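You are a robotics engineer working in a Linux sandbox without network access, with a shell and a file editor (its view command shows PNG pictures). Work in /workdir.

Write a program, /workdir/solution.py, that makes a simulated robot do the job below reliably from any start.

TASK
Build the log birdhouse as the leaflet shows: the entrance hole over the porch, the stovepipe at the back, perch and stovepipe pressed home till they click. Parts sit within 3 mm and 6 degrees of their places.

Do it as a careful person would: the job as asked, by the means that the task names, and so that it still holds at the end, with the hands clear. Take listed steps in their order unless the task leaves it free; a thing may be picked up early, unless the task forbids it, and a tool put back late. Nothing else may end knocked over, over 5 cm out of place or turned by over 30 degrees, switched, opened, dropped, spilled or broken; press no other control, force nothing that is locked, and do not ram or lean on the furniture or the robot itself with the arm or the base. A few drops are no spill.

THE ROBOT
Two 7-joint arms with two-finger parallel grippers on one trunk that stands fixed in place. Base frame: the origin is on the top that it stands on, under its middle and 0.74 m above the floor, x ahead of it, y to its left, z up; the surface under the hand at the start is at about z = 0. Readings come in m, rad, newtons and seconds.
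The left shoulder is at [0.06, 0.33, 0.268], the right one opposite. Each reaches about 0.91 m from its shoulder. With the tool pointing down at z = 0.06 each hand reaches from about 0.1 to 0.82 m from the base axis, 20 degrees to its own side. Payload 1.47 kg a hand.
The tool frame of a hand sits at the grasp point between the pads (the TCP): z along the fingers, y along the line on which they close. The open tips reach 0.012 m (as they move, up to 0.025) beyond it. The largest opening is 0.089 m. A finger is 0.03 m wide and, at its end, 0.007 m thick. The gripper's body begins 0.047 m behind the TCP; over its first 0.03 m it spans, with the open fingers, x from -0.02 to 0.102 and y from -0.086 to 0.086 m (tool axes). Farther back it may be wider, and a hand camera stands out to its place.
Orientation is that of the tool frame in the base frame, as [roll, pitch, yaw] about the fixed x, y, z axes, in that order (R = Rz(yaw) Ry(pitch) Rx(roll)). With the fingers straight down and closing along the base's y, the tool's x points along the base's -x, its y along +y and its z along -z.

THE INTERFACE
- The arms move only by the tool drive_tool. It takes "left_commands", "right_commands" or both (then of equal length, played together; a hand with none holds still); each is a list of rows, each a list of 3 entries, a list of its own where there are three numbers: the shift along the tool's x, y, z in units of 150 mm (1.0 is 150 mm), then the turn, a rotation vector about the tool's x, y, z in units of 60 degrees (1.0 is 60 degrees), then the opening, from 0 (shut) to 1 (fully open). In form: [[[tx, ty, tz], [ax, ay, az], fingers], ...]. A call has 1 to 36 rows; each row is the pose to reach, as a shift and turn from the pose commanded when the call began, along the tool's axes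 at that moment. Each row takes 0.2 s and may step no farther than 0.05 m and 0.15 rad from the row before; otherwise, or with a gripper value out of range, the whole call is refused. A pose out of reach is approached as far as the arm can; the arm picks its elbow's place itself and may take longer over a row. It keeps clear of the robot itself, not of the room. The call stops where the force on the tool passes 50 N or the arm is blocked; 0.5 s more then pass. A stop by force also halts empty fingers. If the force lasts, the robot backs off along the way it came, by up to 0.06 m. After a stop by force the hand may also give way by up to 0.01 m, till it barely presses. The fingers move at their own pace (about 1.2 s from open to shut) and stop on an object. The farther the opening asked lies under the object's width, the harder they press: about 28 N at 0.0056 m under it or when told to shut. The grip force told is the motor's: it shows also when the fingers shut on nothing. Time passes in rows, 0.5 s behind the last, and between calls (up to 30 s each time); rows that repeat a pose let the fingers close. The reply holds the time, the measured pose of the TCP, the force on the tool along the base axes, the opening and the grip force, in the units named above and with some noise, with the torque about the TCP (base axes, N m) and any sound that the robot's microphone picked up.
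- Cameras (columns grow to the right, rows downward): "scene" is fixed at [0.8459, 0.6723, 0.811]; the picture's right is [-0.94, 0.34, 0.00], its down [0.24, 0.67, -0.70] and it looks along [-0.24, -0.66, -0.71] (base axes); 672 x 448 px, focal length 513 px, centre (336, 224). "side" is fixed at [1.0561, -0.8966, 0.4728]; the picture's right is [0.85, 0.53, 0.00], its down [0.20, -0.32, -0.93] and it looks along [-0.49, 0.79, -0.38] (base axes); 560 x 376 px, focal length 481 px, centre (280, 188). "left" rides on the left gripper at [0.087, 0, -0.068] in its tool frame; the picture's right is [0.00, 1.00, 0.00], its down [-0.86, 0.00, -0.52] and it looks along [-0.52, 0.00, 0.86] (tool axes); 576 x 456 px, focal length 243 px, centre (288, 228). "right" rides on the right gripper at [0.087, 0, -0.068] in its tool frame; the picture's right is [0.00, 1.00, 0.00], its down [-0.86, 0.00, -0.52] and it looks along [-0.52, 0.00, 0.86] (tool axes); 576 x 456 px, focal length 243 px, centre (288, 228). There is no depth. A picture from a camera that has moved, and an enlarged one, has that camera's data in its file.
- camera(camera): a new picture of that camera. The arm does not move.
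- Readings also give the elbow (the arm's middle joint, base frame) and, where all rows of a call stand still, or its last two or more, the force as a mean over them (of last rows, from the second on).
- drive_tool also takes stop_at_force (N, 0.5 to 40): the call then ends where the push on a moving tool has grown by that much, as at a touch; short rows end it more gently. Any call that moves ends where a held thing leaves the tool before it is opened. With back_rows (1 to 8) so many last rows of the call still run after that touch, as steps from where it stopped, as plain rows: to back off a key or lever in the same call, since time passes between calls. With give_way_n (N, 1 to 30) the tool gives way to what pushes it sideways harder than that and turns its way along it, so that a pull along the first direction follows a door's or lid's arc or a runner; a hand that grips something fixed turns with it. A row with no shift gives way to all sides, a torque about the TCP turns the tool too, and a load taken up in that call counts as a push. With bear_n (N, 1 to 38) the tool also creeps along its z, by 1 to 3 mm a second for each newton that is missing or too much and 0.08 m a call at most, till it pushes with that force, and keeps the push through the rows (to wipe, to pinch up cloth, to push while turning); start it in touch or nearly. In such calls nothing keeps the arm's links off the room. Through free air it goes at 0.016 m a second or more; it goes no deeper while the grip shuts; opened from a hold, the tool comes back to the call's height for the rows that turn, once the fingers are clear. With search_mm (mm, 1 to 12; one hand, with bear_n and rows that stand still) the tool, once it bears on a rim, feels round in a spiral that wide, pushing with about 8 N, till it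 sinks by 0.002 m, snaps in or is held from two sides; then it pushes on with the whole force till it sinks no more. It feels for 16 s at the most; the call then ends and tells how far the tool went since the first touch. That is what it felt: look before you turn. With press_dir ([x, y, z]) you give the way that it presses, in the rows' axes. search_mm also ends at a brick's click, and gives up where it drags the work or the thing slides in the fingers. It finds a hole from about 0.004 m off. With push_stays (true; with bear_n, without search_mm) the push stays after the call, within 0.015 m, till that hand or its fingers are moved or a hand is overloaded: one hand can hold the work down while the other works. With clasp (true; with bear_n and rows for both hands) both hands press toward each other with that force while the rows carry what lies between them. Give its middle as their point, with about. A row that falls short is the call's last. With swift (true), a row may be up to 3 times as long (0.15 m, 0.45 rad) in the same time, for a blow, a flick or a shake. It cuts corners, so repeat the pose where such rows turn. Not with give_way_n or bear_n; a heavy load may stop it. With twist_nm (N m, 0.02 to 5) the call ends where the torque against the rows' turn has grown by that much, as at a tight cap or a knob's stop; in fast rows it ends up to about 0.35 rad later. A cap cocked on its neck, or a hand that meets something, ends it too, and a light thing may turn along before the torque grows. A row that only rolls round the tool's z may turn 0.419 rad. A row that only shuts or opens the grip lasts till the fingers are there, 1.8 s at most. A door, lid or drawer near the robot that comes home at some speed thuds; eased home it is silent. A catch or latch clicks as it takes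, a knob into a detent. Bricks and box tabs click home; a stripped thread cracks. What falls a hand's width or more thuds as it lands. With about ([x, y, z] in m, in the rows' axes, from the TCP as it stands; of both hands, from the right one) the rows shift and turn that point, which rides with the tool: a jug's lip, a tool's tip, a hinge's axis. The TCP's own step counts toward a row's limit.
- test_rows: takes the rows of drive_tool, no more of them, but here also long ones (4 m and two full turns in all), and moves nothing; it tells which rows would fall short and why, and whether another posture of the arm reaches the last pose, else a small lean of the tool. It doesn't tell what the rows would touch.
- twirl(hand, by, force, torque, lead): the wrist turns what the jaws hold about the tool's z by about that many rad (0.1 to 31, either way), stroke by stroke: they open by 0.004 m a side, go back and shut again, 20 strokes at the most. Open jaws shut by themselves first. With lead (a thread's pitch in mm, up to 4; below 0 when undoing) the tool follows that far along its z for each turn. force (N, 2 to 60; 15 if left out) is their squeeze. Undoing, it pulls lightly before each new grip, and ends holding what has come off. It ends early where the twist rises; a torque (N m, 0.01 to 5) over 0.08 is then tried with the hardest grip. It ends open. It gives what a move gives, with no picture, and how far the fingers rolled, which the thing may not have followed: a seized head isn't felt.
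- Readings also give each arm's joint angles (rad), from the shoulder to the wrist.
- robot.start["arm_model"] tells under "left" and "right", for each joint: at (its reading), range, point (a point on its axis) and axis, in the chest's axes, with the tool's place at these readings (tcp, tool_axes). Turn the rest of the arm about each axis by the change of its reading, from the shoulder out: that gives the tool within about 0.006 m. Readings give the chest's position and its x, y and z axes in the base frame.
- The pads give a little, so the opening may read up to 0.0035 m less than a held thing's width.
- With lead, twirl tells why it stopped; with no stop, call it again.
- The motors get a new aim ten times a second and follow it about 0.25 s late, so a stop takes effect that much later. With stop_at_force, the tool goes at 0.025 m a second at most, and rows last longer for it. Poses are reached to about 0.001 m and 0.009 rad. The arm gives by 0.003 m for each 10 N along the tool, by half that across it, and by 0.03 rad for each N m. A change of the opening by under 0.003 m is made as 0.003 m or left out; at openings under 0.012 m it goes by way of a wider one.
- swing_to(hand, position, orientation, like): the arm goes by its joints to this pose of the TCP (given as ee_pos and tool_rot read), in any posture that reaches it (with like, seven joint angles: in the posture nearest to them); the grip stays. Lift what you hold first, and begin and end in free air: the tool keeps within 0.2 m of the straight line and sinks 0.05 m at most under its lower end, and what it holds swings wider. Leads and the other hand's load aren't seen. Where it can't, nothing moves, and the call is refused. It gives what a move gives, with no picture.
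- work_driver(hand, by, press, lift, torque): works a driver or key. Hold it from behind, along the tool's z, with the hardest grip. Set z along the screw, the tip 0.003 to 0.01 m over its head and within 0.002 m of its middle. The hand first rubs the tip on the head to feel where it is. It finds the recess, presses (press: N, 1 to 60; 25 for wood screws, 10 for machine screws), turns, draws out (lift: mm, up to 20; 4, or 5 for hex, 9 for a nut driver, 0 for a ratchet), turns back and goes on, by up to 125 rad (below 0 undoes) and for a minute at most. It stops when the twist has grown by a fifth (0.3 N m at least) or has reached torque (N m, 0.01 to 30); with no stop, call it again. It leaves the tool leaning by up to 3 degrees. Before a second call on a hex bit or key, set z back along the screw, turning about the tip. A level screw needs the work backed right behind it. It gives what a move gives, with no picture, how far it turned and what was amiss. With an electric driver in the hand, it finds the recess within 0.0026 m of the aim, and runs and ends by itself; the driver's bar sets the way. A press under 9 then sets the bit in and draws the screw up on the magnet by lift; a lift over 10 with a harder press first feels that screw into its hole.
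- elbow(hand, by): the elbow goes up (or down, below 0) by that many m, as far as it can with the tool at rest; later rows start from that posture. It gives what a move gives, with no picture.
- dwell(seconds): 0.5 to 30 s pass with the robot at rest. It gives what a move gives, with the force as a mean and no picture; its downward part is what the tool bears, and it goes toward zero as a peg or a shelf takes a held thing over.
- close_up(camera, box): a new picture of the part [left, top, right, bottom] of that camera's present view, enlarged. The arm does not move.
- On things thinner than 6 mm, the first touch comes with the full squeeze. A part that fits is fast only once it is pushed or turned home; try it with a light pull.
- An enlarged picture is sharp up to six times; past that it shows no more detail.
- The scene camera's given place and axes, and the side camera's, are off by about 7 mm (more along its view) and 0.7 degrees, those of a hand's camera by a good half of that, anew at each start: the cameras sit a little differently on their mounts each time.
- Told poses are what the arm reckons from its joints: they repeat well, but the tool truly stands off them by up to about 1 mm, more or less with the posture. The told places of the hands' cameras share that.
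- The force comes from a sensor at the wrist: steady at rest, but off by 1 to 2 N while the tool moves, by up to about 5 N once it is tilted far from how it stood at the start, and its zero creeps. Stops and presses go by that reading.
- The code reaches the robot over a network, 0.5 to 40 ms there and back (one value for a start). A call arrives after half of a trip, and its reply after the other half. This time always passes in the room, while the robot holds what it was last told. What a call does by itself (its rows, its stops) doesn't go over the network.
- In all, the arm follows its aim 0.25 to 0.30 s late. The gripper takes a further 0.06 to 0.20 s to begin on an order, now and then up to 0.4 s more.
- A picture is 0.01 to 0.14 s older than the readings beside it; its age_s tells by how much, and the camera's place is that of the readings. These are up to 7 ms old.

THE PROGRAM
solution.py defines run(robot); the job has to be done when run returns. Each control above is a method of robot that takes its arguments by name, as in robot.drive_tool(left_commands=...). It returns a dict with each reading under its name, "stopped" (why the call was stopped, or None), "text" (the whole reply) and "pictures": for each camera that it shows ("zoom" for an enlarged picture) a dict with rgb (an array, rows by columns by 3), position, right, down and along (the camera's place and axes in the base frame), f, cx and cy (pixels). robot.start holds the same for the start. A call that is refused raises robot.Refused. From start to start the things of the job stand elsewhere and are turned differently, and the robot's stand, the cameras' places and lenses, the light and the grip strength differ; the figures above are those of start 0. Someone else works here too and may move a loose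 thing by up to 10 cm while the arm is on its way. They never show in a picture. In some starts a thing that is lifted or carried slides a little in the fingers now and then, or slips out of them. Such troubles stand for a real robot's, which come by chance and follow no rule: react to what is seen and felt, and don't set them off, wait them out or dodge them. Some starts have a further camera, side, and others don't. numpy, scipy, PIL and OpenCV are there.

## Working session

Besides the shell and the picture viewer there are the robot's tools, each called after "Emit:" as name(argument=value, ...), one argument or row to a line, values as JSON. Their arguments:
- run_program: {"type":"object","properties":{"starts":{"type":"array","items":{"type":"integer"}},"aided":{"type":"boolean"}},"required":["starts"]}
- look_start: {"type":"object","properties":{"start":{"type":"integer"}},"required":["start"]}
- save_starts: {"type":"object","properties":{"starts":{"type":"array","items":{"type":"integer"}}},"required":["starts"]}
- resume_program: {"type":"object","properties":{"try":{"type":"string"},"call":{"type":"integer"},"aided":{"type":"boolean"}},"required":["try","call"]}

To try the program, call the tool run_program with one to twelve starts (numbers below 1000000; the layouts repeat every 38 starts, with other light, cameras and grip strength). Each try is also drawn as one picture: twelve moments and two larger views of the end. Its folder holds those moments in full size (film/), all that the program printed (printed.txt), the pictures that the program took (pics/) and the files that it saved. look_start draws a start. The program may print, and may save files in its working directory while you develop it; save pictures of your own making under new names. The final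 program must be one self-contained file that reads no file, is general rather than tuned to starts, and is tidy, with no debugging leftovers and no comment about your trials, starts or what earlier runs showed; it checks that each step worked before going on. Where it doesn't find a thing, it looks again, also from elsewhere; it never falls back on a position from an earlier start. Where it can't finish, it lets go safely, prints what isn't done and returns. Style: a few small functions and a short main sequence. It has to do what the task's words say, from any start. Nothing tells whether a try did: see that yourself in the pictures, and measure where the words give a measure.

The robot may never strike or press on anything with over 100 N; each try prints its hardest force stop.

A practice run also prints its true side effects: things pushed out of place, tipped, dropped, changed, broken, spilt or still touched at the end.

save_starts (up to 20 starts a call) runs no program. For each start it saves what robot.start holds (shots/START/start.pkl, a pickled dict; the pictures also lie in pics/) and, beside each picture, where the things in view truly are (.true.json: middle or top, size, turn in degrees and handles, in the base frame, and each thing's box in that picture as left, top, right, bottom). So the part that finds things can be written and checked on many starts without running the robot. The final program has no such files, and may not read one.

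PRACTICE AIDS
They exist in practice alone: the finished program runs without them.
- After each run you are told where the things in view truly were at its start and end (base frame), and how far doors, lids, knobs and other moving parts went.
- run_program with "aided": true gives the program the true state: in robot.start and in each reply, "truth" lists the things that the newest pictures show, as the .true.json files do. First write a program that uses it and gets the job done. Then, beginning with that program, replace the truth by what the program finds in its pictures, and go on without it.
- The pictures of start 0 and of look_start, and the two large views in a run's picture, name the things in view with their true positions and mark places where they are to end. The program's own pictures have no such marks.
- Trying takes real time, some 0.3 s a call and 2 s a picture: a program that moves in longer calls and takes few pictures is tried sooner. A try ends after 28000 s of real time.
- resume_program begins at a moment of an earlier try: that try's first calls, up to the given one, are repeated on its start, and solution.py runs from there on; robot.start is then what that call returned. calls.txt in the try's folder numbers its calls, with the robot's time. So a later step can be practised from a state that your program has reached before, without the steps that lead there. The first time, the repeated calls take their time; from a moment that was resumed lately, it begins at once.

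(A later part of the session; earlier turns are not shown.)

```bash
cd /workdir; cat src/b_zsearch.py src/b_zzfind.py src/e_bench.py
```

```text
# ---------------------------------------------------------------- searching pictures for parts

def hues(rgb):
    """Redness, yellowness and brightness."""
    red, green, blue = np.moveaxis(np.log(rgb + 12), -1, 0)
    return np.stack([red - green, green - blue, green], -1)


def level(xs, ys, z):
    return np.stack(np.broadcast_arrays(xs[:, None], ys[None], float(z)), -1)


def board_colour(views):
    """The commonest hues in the middle of the table."""
    middle = level(np.arange(380, 700, 5), np.arange(-400, 400, 5), 10)
    return np.median(np.concatenate([hues(pixels(v.rgb, v.project(middle)))[v.shows(middle)] for v in views]), 0)


@functools.lru_cache(24)
def tints(view):
    """How well each pixel fits each material, judged against the colour of the board."""
    red, yellow, light = np.moveaxis(hues(view.rgb) - view.arm.board_colour.astype(np.float32), -1, 0)
    bark, green = ramp(red, 0.06, 0.18), ramp(-red, 0.14, 0.24)
    return {'bark': bark, 'green': green, 'dark': ramp(-light, 0.5, 1.0),
            'plank': ramp(yellow - red, 0.03, 0.14) * (1 - green),
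            'pale': ramp(light + yellow, -0.1, 0.5) * (1 - bark) * (1 - green),
            'spot': ramp(cv2.morphologyEx(light, cv2.MORPH_BLACKHAT, np.ones((11, 11))), 0.2, 0.6),
            'steel': ramp(-yellow - 0.25 * light, 0.1, 0.22) * ramp(red, 0.08, 0.02) * (1 - green)}


# Patches on and beside each part, mirrored in y: material, height over the table, weight, range of x, range of y.
PATCHES = {
    'base': [('bark', z, 0.15, (x - 3, x + 3), (45, 51)) for x in (-PIN, PIN) for z in (25, 45)]
            + [('dark', 20, 0.6, (97, 103), (0, 3)), ('bark', 20, -1, (70, 120), (8, 70)),
               ('bark', 20, -1, (-35, 35), (0, 70)), ('green', 20, -1, (-70, 120), (0, 70))],
    'leaflet': [('green', 0, -0.5, (-12, -2), (0, 208)), ('green', 0, 0.5, (2, 12), (0, 208)),
                ('green', 0, -0.3, (-40, -2), (185, 208)), ('green', 0, 0.3, (-40, 0), (214, 240))],
    'roof': [('bark', 94, 0.6, (-80, 80), (0, 6)), ('green', 50, 0.4, (-74, 74), (28, 50)),
             ('bark', 94, -0.5, (-100, 100), (18, 30)), ('bark', 94, -0.15, (90, 100), (0, 6)),
             ('bark', 94, -0.15, (-100, -90), (0, 6))],
    'gable': [('plank', 40, 0.4, (-54, 54), (0, 4)), ('plank', 70, 0.4, (-18, 18), (0, 4)),
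              ('bark', 18, 0.4, (-68, 68), (6, 11)), ('plank', 70, -0.3, (30, 70), (0, 4)),
              ('plank', 70, -0.3, (-70, -30), (0, 4)), ('bark', 18, -0.25, (75, 83), (0, 8)),
              ('bark', 18, -0.25, (-83, -75), (0, 8))],
    'fallen gable': [('bark', 20, 0.5, (-8, 8), (0, 68)), ('plank', 20, 0.5, (14, 28), (16, 44)),
                     ('plank', 18, 0.3, (44, 56), (0, 10)), ('plank', 18, -0.4, (46, 66), (38, 66)),
                     ('bark', 20, -0.3, (14, 28), (16, 44)), ('bark', 20, -0.3, (-19, -14), (0, 68))],
    'log': [('spot', 20, 0.25, (x - 2, x + 2), (0, 2)) for x in (-PIN, PIN)] + [('bark', 17, 1, (-68, 68), (0, 8)), ('bark', 17, -0.5, (-68, 68), (14, 19)),
            ('bark', 17, -0.3, (75, 83), (0, 8)), ('bark', 17, -0.3, (-83, -75), (0, 8))],
    'sill': [('spot', 14, 0.25, (x - 2, x + 2), (0, 2)) for x in (-PIN, PIN)] + [('pale', 14, 1.4, (-68, 68), (0, 8)), ('pale', 10, -0.8, (-68, 68), (13, 17)),
             ('pale', 12, -0.3, (73, 80), (0, 8)), ('pale', 12, -0.3, (-80, -73), (0, 8))],
    'perch': [('bark', 18, 0.8, (-4, 68), (0, 5)), ('bark', 19, 0.2, (63, 70), (6, 10)),
              ('bark', 18, -0.6, (-10, 55), (10, 14)), ('bark', 18, -0.15, (74, 80), (0, 8)),
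              ('bark', 18, -0.15, (-20, -13), (0, 6))],
    'stovepipe': [('steel', 17, 1.2, (1, 31), (0, 6)), ('steel', 17, -0.6, (-10, 42), (14, 22)),
                  ('steel', 17, -0.4, (-14, -5), (0, 10)), ('steel', 17, -0.4, (40, 49), (0, 10))],
}
RESTING = {'base': 20, 'leaflet': 0, 'roof': 9, 'gable': 19.5, 'fallen gable': 20, 'log': 18, 'sill': 9, 'perch': 16, 'stovepipe': 16}
YAWS = {'base': range(0, 360, 4), 'leaflet': range(-40, 41, 2), 'roof': range(0, 180, 5), 'gable': range(0, 180, 5), 'fallen gable': range(0, 360, 5),
        'log': range(0, 180, 5), 'sill': range(0, 180, 5), 'perch': range(0, 360, 10), 'stovepipe': range(0, 360, 15)}
TABLE = ((280, 750), (-570, 545))


def spots(kind, views, area):
    """The poses on the table, likeliest first, at which the views show the part's colours."""
    reach = max(abs(v) for patch in PATCHES[kind] for v in patch[3] + patch[4]) + 40
    xs, ys = (np.arange(low - reach, high + reach, 2.0) for low, high in area)
    maps = {}
    for z in {patch[1] for patch in PATCHES[kind]}:
        cells = level(xs, ys, z)
        looks = [(v, v.project(cells), v.shows(cells, 0) * norm(cells - v.camera[:3, 3], axis=-1) ** -4) for v in views]
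        for tint in {patch[0] for patch in PATCHES[kind] if patch[1] == z}:
            total = sum(pixels(tints(v)[tint], places) * weight for v, places, weight in looks)
            maps[tint, z] = np.float32(total / (sum(weight for _, _, weight in looks) + 1e-12))
    best, best_yaw = np.full((len(xs), len(ys)), -9.0), np.zeros((len(xs), len(ys)))
    half = int(reach / 2)
    for yaw in YAWS[kind]:
        stencils = {key: np.zeros((2 * half + 1, 2 * half + 1), np.float32) for key in maps}
        for tint, z, weight, along, across in PATCHES[kind]:
            patch = level(np.arange(*along) + 0.5, np.arange(*across) + 0.5, 0).reshape(-1, 3)
            cells = np.rint(carry(turn('z', yaw), np.r_[patch, patch * (1, -1, 1)]) / 2).astype(int) + half
            np.add.at(stencils[tint, z], (cells[:, 0], cells[:, 1]), weight / len(cells))
        score = sum(cv2.filter2D(maps[key], -1, stencils[key], borderType=cv2.BORDER_CONSTANT) for key in maps)
        best_yaw[score > best] = yaw
        best = np.maximum(best, score)
    peaks = (best == cv2.dilate(best, np.ones((11, 11)))) & (best > 0.15)
    rows, columns = np.nonzero(peaks[half:-half, half:-half])
    found = sorted(zip(rows + half, columns + half), key=lambda cell: -best[cell])
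    return [(best[i, j], shift(xs[i], ys[j], RESTING[kind]) @ turn('z', best_yaw[i, j])) for i, j in found]


# How far each part may be from its first guess, along and about its own axes, and the ways that it may lie.
SPREAD = {'base': (6, 6, 0.1, 0.1, 0.1, 3), 'leaflet': (4, 4, 0.1, 0.1, 0.1, 3), 'roof': (6, 6, 5, 3, 3, 5),
          'gable': (5, 5, 4, 2, 2, 5), 'log': (5, 5, 5, 15, 3, 5), 'sill': (5, 5, 4, 10, 3, 5),
          'perch': (5, 5, 4, 0.01, 3, 8), 'stovepipe': (5, 5, 4, 0.01, 5, 15)}
LIES = {'log': [turn('x', roll) for roll in (0, 45, 90, -45)], 'roof': [np.eye(4), turn('z', 180)],
        'gable': [shift(y=y) for y in (-5, 0, 5)], 'perch': [turn('y', -2.7)],
        'stovepipe': [shift(16) @ turn('z', yaw) @ turn('y', -7.4) @ shift(-16) for yaw in (0, 180)],
        'fallen gable': [shift(y=y) @ turn('z', 90) @ turn('x', roll) for roll in (95, 65) for y in (0, 12, -12)]}
NUDGES = [shift(), shift(7), shift(-7), turn('z', 7), turn('z', -7), shift(y=5), shift(y=-5)]


def fit(look, guess, views):
    """The part's pose near the guess that agrees best with the views."""
    kind = look.split()[-1]
    poses = [align(SHAPES[kind], guess @ lie, views, SPREAD[kind]) for lie in LIES.get(look, [np.eye(4)])]
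    return max(poses, key=lambda pose: evidence(SHAPES[kind], pose, views))


def footprint(part):
    return cv2.convexHull(np.float32(carry(part.pose, np.concatenate([corners for corners, _ in part.shape]))[:, :2]))


def overlaps(part, others):
    own = footprint(part)
    return any(cv2.intersectConvexConvex(own, its)[0] > 0.35 * min(cv2.contourArea(own), cv2.contourArea(its))
               for its in map(footprint, others))


def best_views(views, point, count=4):
    """The nearest views that show the point."""
    showing = [view for view in views if view.shows(point[None], 30)[0]]
    return sorted(showing, key=lambda view: norm(view.camera[:3, 3] - point))[:count]


def search(kinds, views, known, area=TABLE):
    """Parts of the listed kinds, other than the known ones, as far as the views show them."""
    for view in views:
        view.cover(known)
    trials, found, kinds = [], [], list(kinds)
    for look, kind in [(look, look.split()[-1]) for look in PATCHES if look.split()[-1] in kinds]:
        fresh = (spot for spot in spots(look, views, area)
                 if not overlaps(Part(kind, spot[1] @ LIES.get(look, [np.eye(4)])[0]), known))
        for rank, (likeness, guess) in enumerate(itertools.islice(fresh, kinds.count(kind) + 14)):
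            near = best_views(views, guess[:3, 3])
            for nudge in NUDGES if rank < kinds.count(kind) + 2 else NUDGES[:1]:
                pose = fit(look, guess @ nudge, near)
                trials.append((likeness, support(SHAPES[kind], pose, near), Part(kind, pose)))
                if trials[-1][1] > 0.7:
                    break
    for _, agreement, part in sorted(trials, key=lambda trial: -trial[0] - trial[1]):
        if part.kind in kinds and agreement > 0.55 and not overlaps(part, known + found):
            found.append(part)
            kinds.remove(part.kind)
    return found


# ---------------------------------------------------------------- the workbench

KIT = ['roof', 'gable', 'gable'] + ['log'] * 12 + ['sill', 'sill', 'perch', 'stovepipe']
LOOKOUTS = [(440, 400), (640, 400), (640, 190), (440, 190), (440, -190), (640, -190), (640, -400), (440, -400)]
# The height of each part's origin over what it lies on, and its pitch there.
LYING = {'roof': (0.7, 0), 'gable': (10.8, 0), 'log': (10.8, 0), 'sill': (0, 0), 'perch': (6.8, -2.7),
         'stovepipe': (6.4, -7.4)}


class Bench:
    """What the robot knows of the table, and its ways of moving and looking there."""

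    def __init__(self, robot):
        self.arms, self.refusal = [Arm(robot, name) for name in ('left', 'right')], robot.Refused
        self.base, self.fixed, self.parts, self.lost, self.failed = None, [], [], [], []
        self.floor, self.working, self.handling = np.zeros(CELLS, np.float32), None, None

    def others(self, part=None):
        return self.fixed + [other for other in self.parts if other is not part]

    def loose(self):
        return [part for part in self.parts if not part.placed]

    def clutter(self, *leaving):
        return Clutter(self.floor, [part for part in self.others() if part not in leaving], self.failed)

    def bed(self, kind):
        """The part from which this kind's seat is reckoned."""
        return next(part for part in self.parts if part.kind == 'roof') if kind == 'stovepipe' else self.base

    def missing(self):
        return list((Counter(KIT) - Counter(part.kind for part in self.parts)).elements())

    def lose(self, part):
        part.placed = False
        self.parts.remove(part)
        self.lost.append(part.pose[:2, 3])

    # Moving.

    def skyline(self, load):
        """The height to keep over. It allows for loose parts that have been shifted, and for any not yet found."""
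        standing = widen(np.maximum(self.floor, relief(self.others(load))), 28)
        loose = widen(relief([part for part in self.loose() if part is not load]), 110)
        return np.maximum(np.maximum(standing, loose), 110 if self.missing() else 32) + 10

    def travel(self, arm, goal, move=None, opening=None):
        """Takes the hand, and the part that it moves, over everything to the goal or to right above it."""
        if self.working not in (None, arm):
            self.park()
        self.working, points = arm, hand_skin(10, 88 if arm.gap > 40 else 40)
        if move:
            points = np.r_[points, carry(inv(move.grasp), part_skin(move.part.kind, 5))]
        arm.cross(goal, points, self.skyline(move and move.part))
        arm.move([arm.aim], opening, rest=1)

    def park(self):
        if self.working:
            self.travel(self.working, self.working.parking)
        self.working = None

    # Looking.

    def look(self, target, distance, bearings, elevation=68, arms=None):
        """A picture of the target from the handiest of these bearings; None if the hands can get to none."""
        poses = np.array([viewpoint(target, distance, bearing, elevation) for bearing in bearings])
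        choices = []
        for arm in arms or self.arms:
            joints, strain = arm.postures(poses)
            effort = strain + 0.2 * np.abs(joints - arm.joints).max(1) + (arm is not self.working) / 2
            choices += [(cost - arm.side * target[1] / 150, arm, pose) for cost, pose in zip(effort, poses) if cost < 6]
        if not choices:
            return None
        _, arm, pose = min(choices, key=lambda choice: choice[0])
        self.travel(arm, pose)
        return arm.picture()

    def scan(self, targets, bearing):
        views = [self.look((x, y, 0), 310, [np.sign(y) * bearing], 85)
                 or self.look((x, y, 0), 310, range(0, 360, 45), 75) for x, y in targets]
        return [view for view in views if view]

    def find_missing(self, views=()):
        """Looks where parts were last seen, then over the whole table from several sides, till all are found."""
        rounds = [([(x + k, y) for x, y in self.lost for k in (-50, 50)], 90)] + [(LOOKOUTS, b) for b in (-90, 0, 150)]
        views, self.lost = list(views), []
        for targets, bearing in rounds:
            views += self.scan(targets, bearing)
            self.doubt(views)
            for kinds in views and (('roof', 'gable', 'log'), ('sill', 'perch', 'stovepipe')):
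                found = search([kind for kind in self.missing() if kind in kinds], views, self.others())
                self.parts += found
                for part in found:
                    self.refine(part, best_views(views, part.pose[:3, 3]))
            if not self.missing():
                break
        self.lost = []

    def doubt(self, views):
        """Gives up as lost the loose parts that are plainly not where they were."""
        for view in views:
            view.cover(self.others())
        for part in self.loose():
            near = [view for view in best_views(views, part.pose[:3, 3], 3)
                    if view.camera[2, 3] > 0.7 * norm(view.camera[:3, 3] - part.pose[:3, 3])]
            if near and len(marks(part.shape, part.pose, near)) >= 40:
                pose = align(part.shape, part.pose, near, np.multiply(SPREAD[part.kind], 0.25))
                if support(part.shape, pose, near) < 0.4:
                    self.lose(part)

    def lying(self, part, x, y, yaw):
        """The pose in which the part would lie flat at this place."""
        height, pitch = LYING[part.kind]
        return shift(x, y, self.floor[cells_of(np.array([x, y]))] + height) @ turn('z', yaw) @ turn('y', pitch)

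    def refine(self, part, views):
        """Measures a loose part afresh, as lying flat if the views allow that. Returns whether it is there."""
        for view in views:
            view.cover(self.others(part))
        shape, rolls = part.shape, part.kind == 'log'
        free = align(shape, part.pose, views, np.multiply(SPREAD[part.kind], 0.3), (10, 6, 4, 3, 2))
        flat = self.lying(part, *free[:2, 3], np.degrees(np.arctan2(free[1, 0], free[0, 0])))
        tries = [(0, (6, 4, 3, 2, 1.5))] + [(y, (3, 2, 1.5)) for y in both(3, 6)]
        lies = [max((align(shape, flat @ shift(y=y), views, (3, 3, 0.3, 0.1, 0.1, 3), reaches) for y, reaches in tries),
                    key=lambda pose: evidence(shape, pose, views))]
        lies += [align(shape, flat @ over, views, (3, 3, 0.3, 8, 0.1, 3), axes=inv(over))
                 for over in [turn('x', roll(free))] * rolls + ROLLED.get(part.kind, [])]
        scores = [evidence(shape, pose, views) for pose in lies]
        scores[:2] = [score + share * (30 + abs(score)) for score, share in zip(scores, (0.15, 0.08 * rolls))]
        flat = lies[np.argmax(scores)]
        even = np.ptp(self.floor[cells_of(carry(flat, part_skin(part.kind, 9) * (1, 0.1 if rolls else 1, 1)))]) < 1
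        part.pose = max((support(shape, flat, views) + (0.25 if even else 0.03), 1, flat),
                        (support(shape, free, views), 0, free))[2]
        if rolls:
            part.pose = unrolled(part.pose) @ turn('x', roll(part.pose))
        return support(shape, part.pose, views) > 0.5

    def side_views(self, part):
        """Slanting pictures of both faces of a gable or of the roof."""
        yaw = np.degrees(np.arctan2(part.pose[1, 0], part.pose[0, 0]))
        views = [self.look(part.pose[:3, 3] + (0, 0, 50), 230, [yaw + side + k for k in (0, 20, -20)], 52)
                 for side in (90, -90)]
        views = [view for view in views if view]
        if not (views and self.refine(part, views)):
            self.lose(part)
            raise Trouble(f'the {part.kind} is not where it was')
        return views


def entrance(gable, views):
    """How much the gable's face changes along its grain where the entrance hole would be, in all of the views."""
    changes = []
    for view in views:
        side = np.sign(carry(inv(gable.pose), view.camera[None, :3, 3])[0, 1])
        face = carry(gable.pose, level(np.linspace(-18, 18, 9), np.arange(18, 42), 4.9 * side)[..., [0, 2, 1]])
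        if view.shows(face, 0).mean() > 0.9:
            changes.append(norm(np.diff(np.log(pixels(view.rgb, view.project(face)) + 20), 2, axis=0), axis=2).mean())
    return min(changes, default=0.18)


def find_base(bench):
    """The base's pose, roughly."""
    for y, bearing in ((0, 90), (0, -90), (80, 0), (-80, 180)):
        view = bench.look((490, y, 40), 240, [bearing], 72, bench.arms[:1])
        if view:
            view.arm.board_colour = board_colour([view])
            for base in search(['base'], [view], [], ((380, 580), (-160, 160))):
                if support(base.shape, base.pose, [view]) > 0.75:
                    return base.pose
    raise Trouble('the base was not found')


def calibrate(bench, arm, base):
    """Finds how the hand's camera sits from pictures of the base's pins. Returns the base's pose and the pictures."""
    shape, views, zooms = SHAPES['base'], [], []
    for bearing in (90, 0, -90, 180):
        view = bench.look(carry(base, np.array([[20, 0, 35]]))[0], 215, [arm.side * bearing], arms=[arm])
        if view:
            views.append(view)
            zooms.append(arm.close_up(view, carry(base, box((-55, 108), (-55, 55), (0, 85)))))

    def scene(values):
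        return [(view, view.tool @ LENS @ twist(values[:6]), shape, base @ twist(values[6:])) for view in zooms]

    base = align(shape, base, views, SPREAD['base'], (10, 8, 6))
    values = settle(scene, (4, 4, 5, 0.6, 0.6, 0.6, 5, 5, 0.1, 0.1, 0.1, 2), (24, 16, 10, 6, 4, 3, 2, 2))
    arm.lens, base = LENS @ twist(values[:6]), base @ twist(values[6:])
    if len(zooms) < 3 or support(shape, base, zooms) < 0.6:
        raise Trouble(f'the {arm.name} camera could not be calibrated')
    return base, views


def get_to_know(bench):
    """Finds the base, calibrates both cameras on it, and finds the leaflet and the parts."""
    for arm in bench.arms[::-1]:
        bench.working = arm
        bench.park()
    base, views = find_base(bench), []
    for arm, lookouts in zip(bench.arms, (LOOKOUTS[3::-1], LOOKOUTS[4:])):
        base, own = calibrate(bench, arm, base)
        bench.base = bench.base or Part('base', base)
        arm.shift_by(bench.base.pose[:3, 3] - base[:3, 3])
        own += bench.scan(lookouts, 90)
        arm.board_colour = board_colour(own)
        views += own
    for view in views:
        view.cover([])
    leaflet = Part('leaflet', fit('leaflet', spots('leaflet', views, ((220, 380), (-150, 150)))[0][1], views))
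    bench.floor, bench.fixed = ground(bench.base), [bench.base, leaflet]
    for arm in bench.arms:
        arm.leaflet_top = carry(leaflet.pose, leaflet.shape[0][0][2:4])
    bench.find_missing(views)
```

```bash
cd /workdir; cat src/c_arm.py src/d_plan.py
```

```text
# ---------------------------------------------------------------- the arms

class Arm:
    def __init__(self, robot, name):
        self.robot, self.name, self.side = robot, name, 1 if name == 'left' else -1
        model, chest = robot.start['arm_model'][name], np.multiply(robot.start['chest position'], 1000)
        self.rest, self.axes = np.array(model['at']), np.array(model['axis'])
        self.axes /= norm(self.axes, axis=1)[:, None]
        self.pivots = np.multiply(model['point'], 1000) + chest
        self.rest_tool = frame(np.multiply(model['tcp'], 1000) + chest, np.transpose(model['tool_axes']))
        self.limits = np.transpose(model['range'])
        self.lens, self.offset, self.board_colour = LENS, np.zeros(3), None
        self.leaflet_top = np.array([(140, -275, 262), (140, 275, 262)])
        self.parking = shift(380, self.side * 440, 270) @ turn('z', self.side * 90) @ DOWN
        self.clicked, self.skew = False, np.zeros(3)
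        self.read(robot.start)
        self.aim, self.opening = self.tool, self.gap

    def shift_by(self, offset):
        """Corrects where the arm reckons that it is."""
        self.offset, self.aim, self.tool = self.offset + offset, shift(*offset) @ self.aim, shift(*offset) @ self.tool

    def read(self, reply):
        def reading(key):
            return np.array(reply[f'{self.name}_{key}'])
        rotation = Rotation.from_euler('xyz', reading('tool_rot')).as_matrix()
        self.tool = frame(reading('ee_pos') * 1000 + self.offset + self.skew, rotation)
        self.joints, self.gap, self.force = reading('joint angles'), reading('finger_gap') * 1000, reading('force')
        self.reply, self.clicked = reply, self.clicked or 'snap' in str(reply.get('heard'))

    def chain(self, joints):
        """For rows of joint angles: the tool's pose, and the place and direction of each joint's axis."""
        pose, pivots, axes = np.tile(np.eye(4), (len(joints), 1, 1)), [], []
        for angles, pivot, axis in zip((joints - self.rest).T, self.pivots, self.axes):
            pivots.append(carry(pose, pivot[None])[:, 0])
            axes.append(pose[:, :3, :3] @ axis)
            step = np.tile(np.eye(4), (len(joints), 1, 1))
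            step[:, :3, :3] = Rotation.from_rotvec(angles[:, None] * axis).as_matrix()
            step[:, :3, 3] = pivot - step[:, :3, :3] @ pivot
            pose = pose @ step
        return pose @ self.rest_tool, np.stack(pivots, 1), np.stack(axes, 1)

    def solve(self, poses, joints):
        """Joint angles for the poses, found from these on with the upper arm's roll kept, and whether they serve."""
        for _ in range(14):
            tool, pivots, axes = self.chain(joints)
            error = np.c_[(poses[:, :3, 3] - tool[:, :3, 3]) / 300,
                          Rotation.from_matrix(poses[:, :3, :3] @ tool[:, :3, :3].transpose(0, 2, 1)).as_rotvec()]
            rates = np.concatenate([np.cross(axes, tool[:, None, :3, 3] - pivots) / 300, axes], 2)
            rates[:, 2] = 0
            step = np.linalg.solve(rates @ rates.transpose(0, 2, 1) + 0.002 * np.eye(7), rates @ error[..., None])
            joints = joints + step[..., 0].clip(-0.5, 0.5)
        return joints, norm(error, axis=1) < 0.01

    def postures(self, poses):
        """Elbow-up joint angles for each pose, and how strained they are (infinitely, where it is out of reach).

        To the arm's own side, the upper arm rolls so that the shoulder's housing stays turned away from the leaflet.
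        """
        wrist = carry(poses, np.array([[0, 0, -247]]))[:, 0] - self.pivots[1]
        inward = -self.side * np.arctan2(wrist[:, 1], wrist[:, 0])
        joints = np.tile([0, 0.2, 0, 1.7, 0, 1.25, 0], (len(poses), 1))
        joints[:, 2] = np.clip(inward - 0.5, -0.9, 0)
        joints[:, 0] = inward - joints[:, 2]
        left_over = poses[:, :3, :3].transpose(0, 2, 1) @ self.chain(joints)[0][:, :3, :3]
        joints[:, 6] = -np.arctan2(left_over[:, 1, 0] - left_over[:, 0, 1], left_over[:, 0, 0] + left_over[:, 1, 1])
        joints[:, 6] *= np.sign(self.axes[6] @ self.rest_tool[:3, 2])
        joints, fine = self.solve(poses, joints)
        joints[:, 6] = (joints[:, 6] + np.pi) % (2 * np.pi) - np.pi
        _, pivots, axes = self.chain(joints)
        room, height = self.room(axes), pivots[:, 4, 2]
        fine &= ((joints > self.limits[0] + 0.15) & (joints < self.limits[1] - 0.15)).all(1) & (room > 0.97)
        fine &= (joints[:, 3] > 0.55) & (joints[:, 5] > 0.3) & (np.abs(joints[:, 4]) < 2.2)
        fine &= (self.side * poses[:, 1, 3] > -170) & (height > 150)
        strain = (ramp(joints[:, 1], 0.7, 1.2) + 2 * ramp(joints[:, 3], 0.9, 0.55) + ramp(joints[:, 5], 0.7, 0.3)
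                  + 0.1 * np.abs(joints[:, 6]) + ramp(height, 200, 150)
                  + np.interp(room, (0.97, 1.05, 1.12, 1.3), (24, 10, 1, 0)))
        return joints, np.where(fine, strain, np.inf)

    def room(self, axes):
        """How far the leaflet's top edge is from the upper arm, in units of the arm's own half thickness."""
        edge = np.linspace(*self.leaflet_top, 40) - self.pivots[1]
        upward = axes[:, 2] * np.sign(axes[:, 2, 2:])
        beside, along, below = (axis @ edge.T for axis in (axes[:, 1], upward, np.cross(axes[:, 1], upward)))
        return np.cbrt(np.abs(beside / np.interp(along, (100, 230), (135, 60))) ** 3
                       + (np.hypot(below, along.clip(None, 0)) / 68) ** 3).min(1)

    def drive(self, poses, opening=None, **options):
        """Plays the poses as rows. Returns whether the robot stopped before their end."""
        self.opening = self.opening if opening is None else opening
        fingers = float(np.clip((self.opening - 0.5) / 88.5, 0, 1))
        for first in range(0, len(poses), 20):
            steps = [untwist(inv(self.aim) @ pose) for pose in poses[first:first + 20]]
            rows = [[(step[:3] / 150).tolist(), (step[3:] / 60).tolist(), fingers] for step in steps]
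            self.read(self.robot.drive_tool(**{self.name + '_commands': rows}, **options))
            self.aim = poses[first:first + 20][-1]
            if self.reply['stopped'] or 'out of reach' in self.reply['text']:
                self.aim = self.tool
                return True
        return False

    def rows(self, goal, step=45):
        """Poses on the straight line to the goal."""
        distance, angle = apart(self.aim, goal)
        return list(between([self.aim, goal], int(max(distance / step, angle / 7.5)) + 1)[1:])

    def move(self, poses, opening=None, rest=0):
        """Goes through free air, then rests for some rows."""
        if self.drive(poses + poses[-1:] * rest, opening):
            raise Trouble(f'the {self.name} arm was stopped ({self.reply["stopped"] or "out of reach"})')

    def slide(self, goal, opening=None, rest=0):
        self.move(self.rows(goal), opening, rest)

    def feel(self, goal, force=5, step=15):
        """Goes toward the goal till it touches something. Returns how far short of the goal that was."""
        stopped = self.drive(self.rows(goal, step), stop_at_force=force)
        if 'left the tool' in str(self.reply['stopped']):
            raise Trouble('the part slipped out of the fingers')
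        return stopped * norm(goal[:3, 3] - self.tool[:3, 3])

    def press(self, force):
        """Bears down on what the hand touches, giving way sideways so that the push stays straight."""
        self.bear([self.aim] * 5, force, give_way_n=1)

    def jiggle(self, radius):
        """Bears down lightly while circling."""
        circle = [shift(radius * np.cos(angle), radius * np.sin(angle)) @ self.aim for angle in CIRCLE[::4]]
        self.bear(circle + [self.aim] * 2, 5 + self.force[2].clip(-3, 3))

    def bear(self, poses, force, **options):
        self.drive(poses, bear_n=force, press_dir=(-self.aim[2, :3]).tolist(), **options)
        self.aim = self.tool

    def grip(self, opening):
        self.drive([self.aim], opening)

    def route(self, goal, points, skyline, stride):
        """Poses by which to swing to the goal, lifted so that the points clear the skyline, and their joint angles.

        A swing may also go straight from stop to stop, so that way has to be clear too and not to stretch the elbow.
        """
        end = self.postures(goal[None])[0][0]
        fewest = int(max(norm(goal[:2, 3] - self.aim[:2, 3]) / 330, np.abs(end - self.joints)[:6].max() / 1.5)) + 1
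        joints = np.linspace(self.joints, end, 16 * fewest + 1)
        poses, steps = self.chain(joints)[0], np.arange(len(joints))
        poses[0], poses[-1] = self.aim, goal
        stops = poses[::stride]
        swept = carry(np.stack([poses, between(stops, stride)]), points)
        needed = np.interp(steps, steps[::stride], stops[:, 2, 3]) + (skyline[cells_of(swept)] - swept[..., 2]).max((0, 2))
        stops[:, 2, 3] = np.maximum(stops[:, 2, 3], maximum_filter1d(needed, 2 * stride + 1)[::stride])
        joints, reached = self.solve(between(stops, stride), joints)
        least = np.clip(np.interp(steps, steps[::stride], joints[::stride, 3]) - 0.1, 0.5, 1)
        return (stops, joints[::stride]) if reached[1:].all() and (joints[1:, 3] > least[1:]).all() else None

    def swing(self, goal, like):
        """Goes to the goal by the joints, into a posture like the given one. Returns whether there was a way."""
        try:
            self.read(self.robot.swing_to(hand=self.name, like=like.tolist(),
                                          position=((goal[:3, 3] - self.offset - self.skew) / 1000).tolist(),
                                          orientation=Rotation.from_matrix(goal[:3, :3]).as_euler('xyz').tolist()))
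        except self.robot.Refused:
            return False
        self.aim = self.tool if self.reply['stopped'] else goal
        if self.reply['stopped']:
            raise Trouble(f'the {self.name} arm was stopped ({self.reply["stopped"]})')
        return True

    def cross(self, goal, points, skyline):
        """Swings over the skyline to the goal or to right above it, in shorter swings where long ones won't do."""
        for stride in (16, 8, 4, 2):
            route = self.route(goal, points, skyline, stride)
            if route:
                stops, joints = route
                if stops[0, 2, 3] > self.aim[2, 3] + 1:
                    self.slide(stops[0])
                if all(self.swing(stop, like) for stop, like in zip(stops[1:], joints[1:])):
                    return
        raise Trouble(f'the {self.name} arm cannot reach that far')

    def picture(self):
        view = View(self.robot.camera(camera=self.name)['pictures'][self.name], self)
        self.skew = self.skew + view.tool[:3, 3] - self.tool[:3, 3]
        self.aim = self.tool = view.tool
        return view

    def close_up(self, view, points):
        """An enlarged picture of the part of the view that holds the points."""
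        places = view.project(points)
        half = view.size * np.clip(((np.ptp(places, axis=0) + 30) / view.size).max(), 0.25, 1) / 2
        middle = np.clip((places.min(0) + places.max(0)) / 2, half, view.size - half)
        corners = np.r_[middle - half, middle + half].astype(int).tolist()
        return View(self.robot.close_up(camera=self.name, box=corners)['pictures']['zoom'], self)


def viewpoint(target, distance, azimuth, elevation):
    """The tool's pose that puts its camera at this distance and bearing from the target."""
    sight = turn('y', -22) @ shift(z=-distance)
    return shift(*target) @ turn('z', azimuth) @ turn('y', 90 - elevation) @ DOWN @ turn('y', 22) @ sight @ turn('y', 22) @ shift(*-LENS[:3, 3])


# ---------------------------------------------------------------- planning grasps

CORNER, CELLS = np.array([60, -760]), (860, 1520)


def heights(solids):
    """A map, in cells of 1 mm, of how high sets of points reach."""
    grid = np.zeros(CELLS, np.float32)
    for points in solids:
        np.maximum.at(grid, cells_of(points), points[:, 2].astype(np.float32))
    return grid


def cells_of(points):
    return tuple(np.clip(points[..., k] - (CORNER[k] - 0.5), 0, CELLS[k] - 1).astype(np.int32) for k in (0, 1))


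def widen(grid, radius):
    return cv2.dilate(grid, cv2.getStructuringElement(cv2.MORPH_ELLIPSE * (radius < 10), (2 * radius + 1,) * 2))


def relief(parts):
    return heights(carry(part.pose, part_skin(part.kind, 1.5)) for part in parts)


def ground(base):
    grid = np.zeros(CELLS, np.float32)
    for corners in (carry(base.pose, corners) for corners, _ in JIG):
        rim = cv2.convexHull(np.rint(corners[:, :2] - CORNER)[:, ::-1].astype(np.int32))
        cv2.fillConvexPoly(grid, rim, corners[:, 2].mean())
    return grid


class Clutter:
    """What stands in a hand's way, and the poses of the tool in which a move has failed."""

    def __init__(self, floor, parts, failed):
        things, self.failed = relief(parts), failed
        self.margins = [(widen(np.maximum(floor + over, things + beside * (things > 0)), beside), cost)
                        for beside, over, cost in ((1, -1.3, np.inf), (1, 0.3, 3), (3, 0.3, 2), (6, 1.8, 0.6))]

    def cost(self, arm, tools, width, opening):
        """How awkward each of these poses is for the arm and its hand."""
        cost = arm.postures(tools)[1] if len(tools) else np.zeros(0)
        reached = np.isfinite(cost)
        points = carry(tools[reached].astype(np.float32), hand_skin(width, opening))
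        cells = cells_of(points)
        for grid, penalty in self.margins:
            cost[reached] += np.where((grid[cells] > points[..., 2]).any(1), penalty, 0)
        for pose in self.failed:
            cost += 3 * ((norm(tools[:, :3, 3] - pose[:3, 3], axis=1) < 15) & (tools[:, :3, 2] @ pose[:3, 2] > 0.99))
        free = np.isfinite(cost)
        if free.any():
            drawn_back = np.r_[shift(z=110) @ tools[free], tools[free] @ shift(z=-BACK)]
            cost[free] += 0.2 * arm.postures(drawn_back)[1].reshape(2, -1).sum(0)
        return cost


@functools.cache
def hand_planes(gap):
    return [np.float32(ConvexHull(corners).equations - (0, 0, 0, 4 * (k > 7)))
            for k, (corners, _) in enumerate(hand(gap))]


def within_hand(points, gap, margin=0):
    """Whether any of these points, in the tool's frame, lies within the margin of a hand."""
    return any(((planes[:, :3] @ points.T + planes[:, 3:]).max(0) < margin).any() for planes in hand_planes(gap))


class Grip:
    """A way to hold a part across this width. Its axes have x along the line gripped and z toward the hand.

    The choices are the places along that line, the fingers' reaches below it, the hand's pitches along it and
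    its leans across it, each with the best first. The pads have to touch the part over the shortest length.
    """

    def __init__(self, kind, width, axes, choices, shortest=5):
        self.kind, self.width, self.axes, self.choices, self.shortest = kind, width, axes, choices, shortest

    def length(self, grasp):
        """The length over which the pads would touch the part; below zero if they can't."""
        tip = fingertip(self.width)
        points = carry(inv(grasp).astype(np.float32), part_skin(self.kind, 1 if self.kind == 'stovepipe' else 2.5))
        points = points[points[:, 2] < tip + 0.5]
        if within_hand(points, self.width + 2):
            return -1
        between = points[(np.abs(points[:, 0]) < 15) & (points[:, 2] > tip - 39)]
        touching = [between[side * between[:, 1] > self.width / 2 - 0.8, 0] for side in (-1, 1)]
        return min(np.ptp(line) if len(line) else -1 for line in touching)

    def grasps(self):
        """The costs of the tool's poses in the part's frame that hold it, and these poses, cheapest first."""
        (places, reaches, pitches, _), found = self.choices, []
        for place, reach, pitch, lean, flip in itertools.product(*self.choices, (0, 180)):
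            grasp = (self.axes @ shift(place) @ turn('x', lean) @ shift(z=4 - reach) @ turn('y', pitch)
                     @ shift(-11 * np.sign(pitch)) @ turn('z', flip) @ DOWN @ shift(z=4 - fingertip(self.width)))
            length = self.length(grasp)
            cost = (abs(place - places[0]) / 25 + abs(pitch - pitches[0]) / 25 + 0.5 * reaches.index(reach)
                    + abs(lean) / (1.5 if self.kind == 'sill' else 12) + 3 * ramp(length, 16, 5)
                    + 1.5 * (self.kind == 'stovepipe' and flip > 0))
            if length >= self.shortest:
                found.append((cost, grasp))
        found.sort(key=lambda choice: choice[0])
        return np.array([cost for cost, _ in found]), np.array([grasp for _, grasp in found])


def both(*sizes):
    return (0,) + tuple(size * sign for size in sizes for sign in (1, -1))


ACROSS = turn('z', 90)
SLANTS = (45, 35, 55, 25, 0, 15, -15, -30)
GRIPS = [
    Grip('log', 22, shift(), (both(10, 20, 32, 55), (8, 5.5, 3), both(15, 30), both(8, 15, 21))),
    Grip('sill', 22, shift(), (both(10, 20, 35, 55), (-0.7, -2), both(12, 25, 40), both(5, 10))),
    Grip('sill', 22, DOWN, (both(20, 35)[::-1], (6, 4), both(20, 40), both(5))),
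    Grip('gable', 10, shift(z=48), (both(12, 25, 35), (12, 4, 22), both(15, 30, 45), both())),
    Grip('gable', 79.2, shift(z=29.1) @ turn('x', -90), (both(), (3, 1.5), both(15, 30), both()), 0),
    Grip('roof', 16, shift(z=80), (both(15, 30), (5,), both(15, 30), both())),
    Grip('perch', 14, shift(), ((30, 38, 22, 46, 14, 54, 6), (6.5, 4), SLANTS, both(10))),
    Grip('perch', 80.5, shift(30.55) @ ACROSS, (both(6), (5, 3), both(20), both()), 0),
    Grip('stovepipe', 16, shift(), ((9, 12, 6, 15, 3, 0, -4, -8), (6, 4.5), SLANTS, both(10))),
    Grip('stovepipe', 36.2, shift(18.1) @ ACROSS, (both(6), (5, 3), both(20), both()), 0),
]


def roll(pose):
    return (np.degrees(np.arctan2(pose[2, 1], pose[2, 2])) + 90) % 180 - 90


def unrolled(pose):
    return pose @ turn('x', -np.degrees(np.arctan2(pose[2, 1], pose[2, 2])))


class Move:
    """Which arm takes a part with which grip, grasp and opening, and to which pose.

    A move that puts the part in has its seat; one that passes it on has the other hand's move to follow.
    """

    def __init__(self, cost, arm, part, grip, grasp, opening, goal=None):
        self.cost, self.arm, self.part, self.grip, self.grasp = cost, arm, part, grip, grasp
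        self.opening, self.origin, self.goal, self.seat, self.sequel = opening, part.pose, goal, None, None


def pickups(arm, part, clutter, batch=60):
    """Batches of the grasps that are free where the part lies: least own cost, costs, grip, grasps and opening."""
    upright = turn('x', -roll(part.pose) * (part.kind == 'log'))
    for grip in GRIPS:
        if grip.kind == part.kind and (part.pose @ upright @ grip.axes)[2, 2] > 0.5:
            costs, choices = grip.grasps
            for first, play in itertools.product(range(0, len(costs), batch), (10, 5)):
                own, some = costs[first:first + batch], upright @ choices[first:first + batch]
                cost = own + (play < 10) + clutter.cost(arm, part.pose @ some, grip.width, grip.width + play)
                free = np.isfinite(cost)
                yield own[0], cost[free], grip, some[free], grip.width + play


def can_grip(arms, part, clutter):
    return any(len(batch[1]) for arm in arms for batch in pickups(arm, part, clutter))


def cheapest(arms, part, goals, clutter, limit=30):
    """The best way, if any, to bring the part to one of the goals, which come as pairs of cost and pose."""
    best, poses = None, np.array([pose for _, pose in goals])
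    for arm in arms:
        for least, costs, grip, some, opening in pickups(arm, part, clutter):
            if least + 1 > limit:
                break
            some, costs = some[costs < limit], costs[costs < limit]
            there = clutter.cost(arm, (poses[None] @ some[:, None]).reshape(-1, 4, 4), grip.width, grip.width + 6)
            total = there.reshape(len(some), len(goals)) + costs[:, None] + [cost for cost, _ in goals]
            if total.size and total.min() < limit:
                which, goal = np.unravel_index(total.argmin(), total.shape)
                limit, best = total.min(), Move(total.min(), arm, part, grip, some[which], opening, poses[goal])
    return best


def clash(first, second):
    """Whether two hands that hold the same part would come too near each other."""
    return any(within_hand(carry(inv(one.grasp) @ other.grasp, hand_skin(other.grip.width, other.opening)), gap, 6)
               for one, other in ((first, second), (second, first)) for gap in (one.grip.width, one.opening))


def meet(giving, taking, clutter):
    """Completes a move that passes a part on with the handiest pose in which the two hands face each other."""
    across = giving.grasp[:3, 2] - taking.grasp[:3, 2]
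    pose = frame(rotation=Rotation.align_vectors([(0, taking.arm.side, 0)], [across])[0].as_matrix())
    poses = np.array([shift(630, 0, 220) @ turn('z', yaw) @ turn('y', spin) @ pose
                      for yaw in both(25) for spin in range(0, 360, 20)])
    costs = sum(move.cost + clutter.cost(move.arm, poses @ move.grasp, move.grip.width, move.opening)
                for move in (giving, taking))
    move = Move(costs.min(), giving.arm, giving.part, giving.grip, giving.grasp, giving.opening, poses[costs.argmin()])
    move.sequel = taking
    return move


def turn_over(arms, part, clutter):
    """A move, if any, that passes an overturned part to the other hand, which takes it the usual way."""
    usual, moves = next(grip for grip in GRIPS if grip.kind == part.kind), []
    for giver, taker in (arms, arms[::-1]):
        givings = [Move(cost, giver, part, grip, grasp, opening) for _, costs, grip, some, opening
                   in pickups(giver, part, clutter) for cost, grasp in zip(costs, some)]
        takings = [Move(cost, taker, part, usual, grasp @ shift(z=3), usual.width + 14)
                   for cost, grasp in zip(*usual.grasps)]
        for giving in sorted(givings, key=lambda move: move.cost)[:8]:
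            fitting = (taking for taking in takings if not clash(giving, taking))
            moves += [meet(giving, taking, clutter) for taking in itertools.islice(fitting, 8)]
    return min((move for move in moves if move.cost < 30), key=lambda move: move.cost, default=None)


def seats(kind, pose):
    """The poses in which a hand may leave a part that belongs at this one, with their costs."""
    if kind in PLUGS:
        ways = [pose @ turn('x', angle) for angle in range(0, 360, 20)]
    else:
        ways = [pose] if kind == 'roof' else [pose, pose @ turn('z', 180)]
    return [(cost, shift(z=drop) @ way) for way in ways for cost, drop in ((0, 0), (2, 4))]


PLUGS = ('perch', 'stovepipe')
UPRIGHT = turn('y', -90)
COURSES = 0.5 + 10.9 * np.arange(8)
STEPS = ([('perch', shift(PORCH) @ UPRIGHT), ('sill', shift(y=PIN)), ('sill', shift(y=-PIN))]
         + [('log', shift(side, 0, COURSES[course]) @ ACROSS if course % 2 else shift(0, side, COURSES[course]))
            for course in range(1, 7) for side in (PIN, -PIN)]
         + [('entrance gable', shift(PIN, 0, COURSES[7]) @ ACROSS), ('plain gable', shift(-PIN, 0, COURSES[7]) @ ACROSS),
            ('roof', shift(z=COURSES[7])), ('stovepipe', shift(PEG, 0, RIDGE) @ UPRIGHT)])
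```

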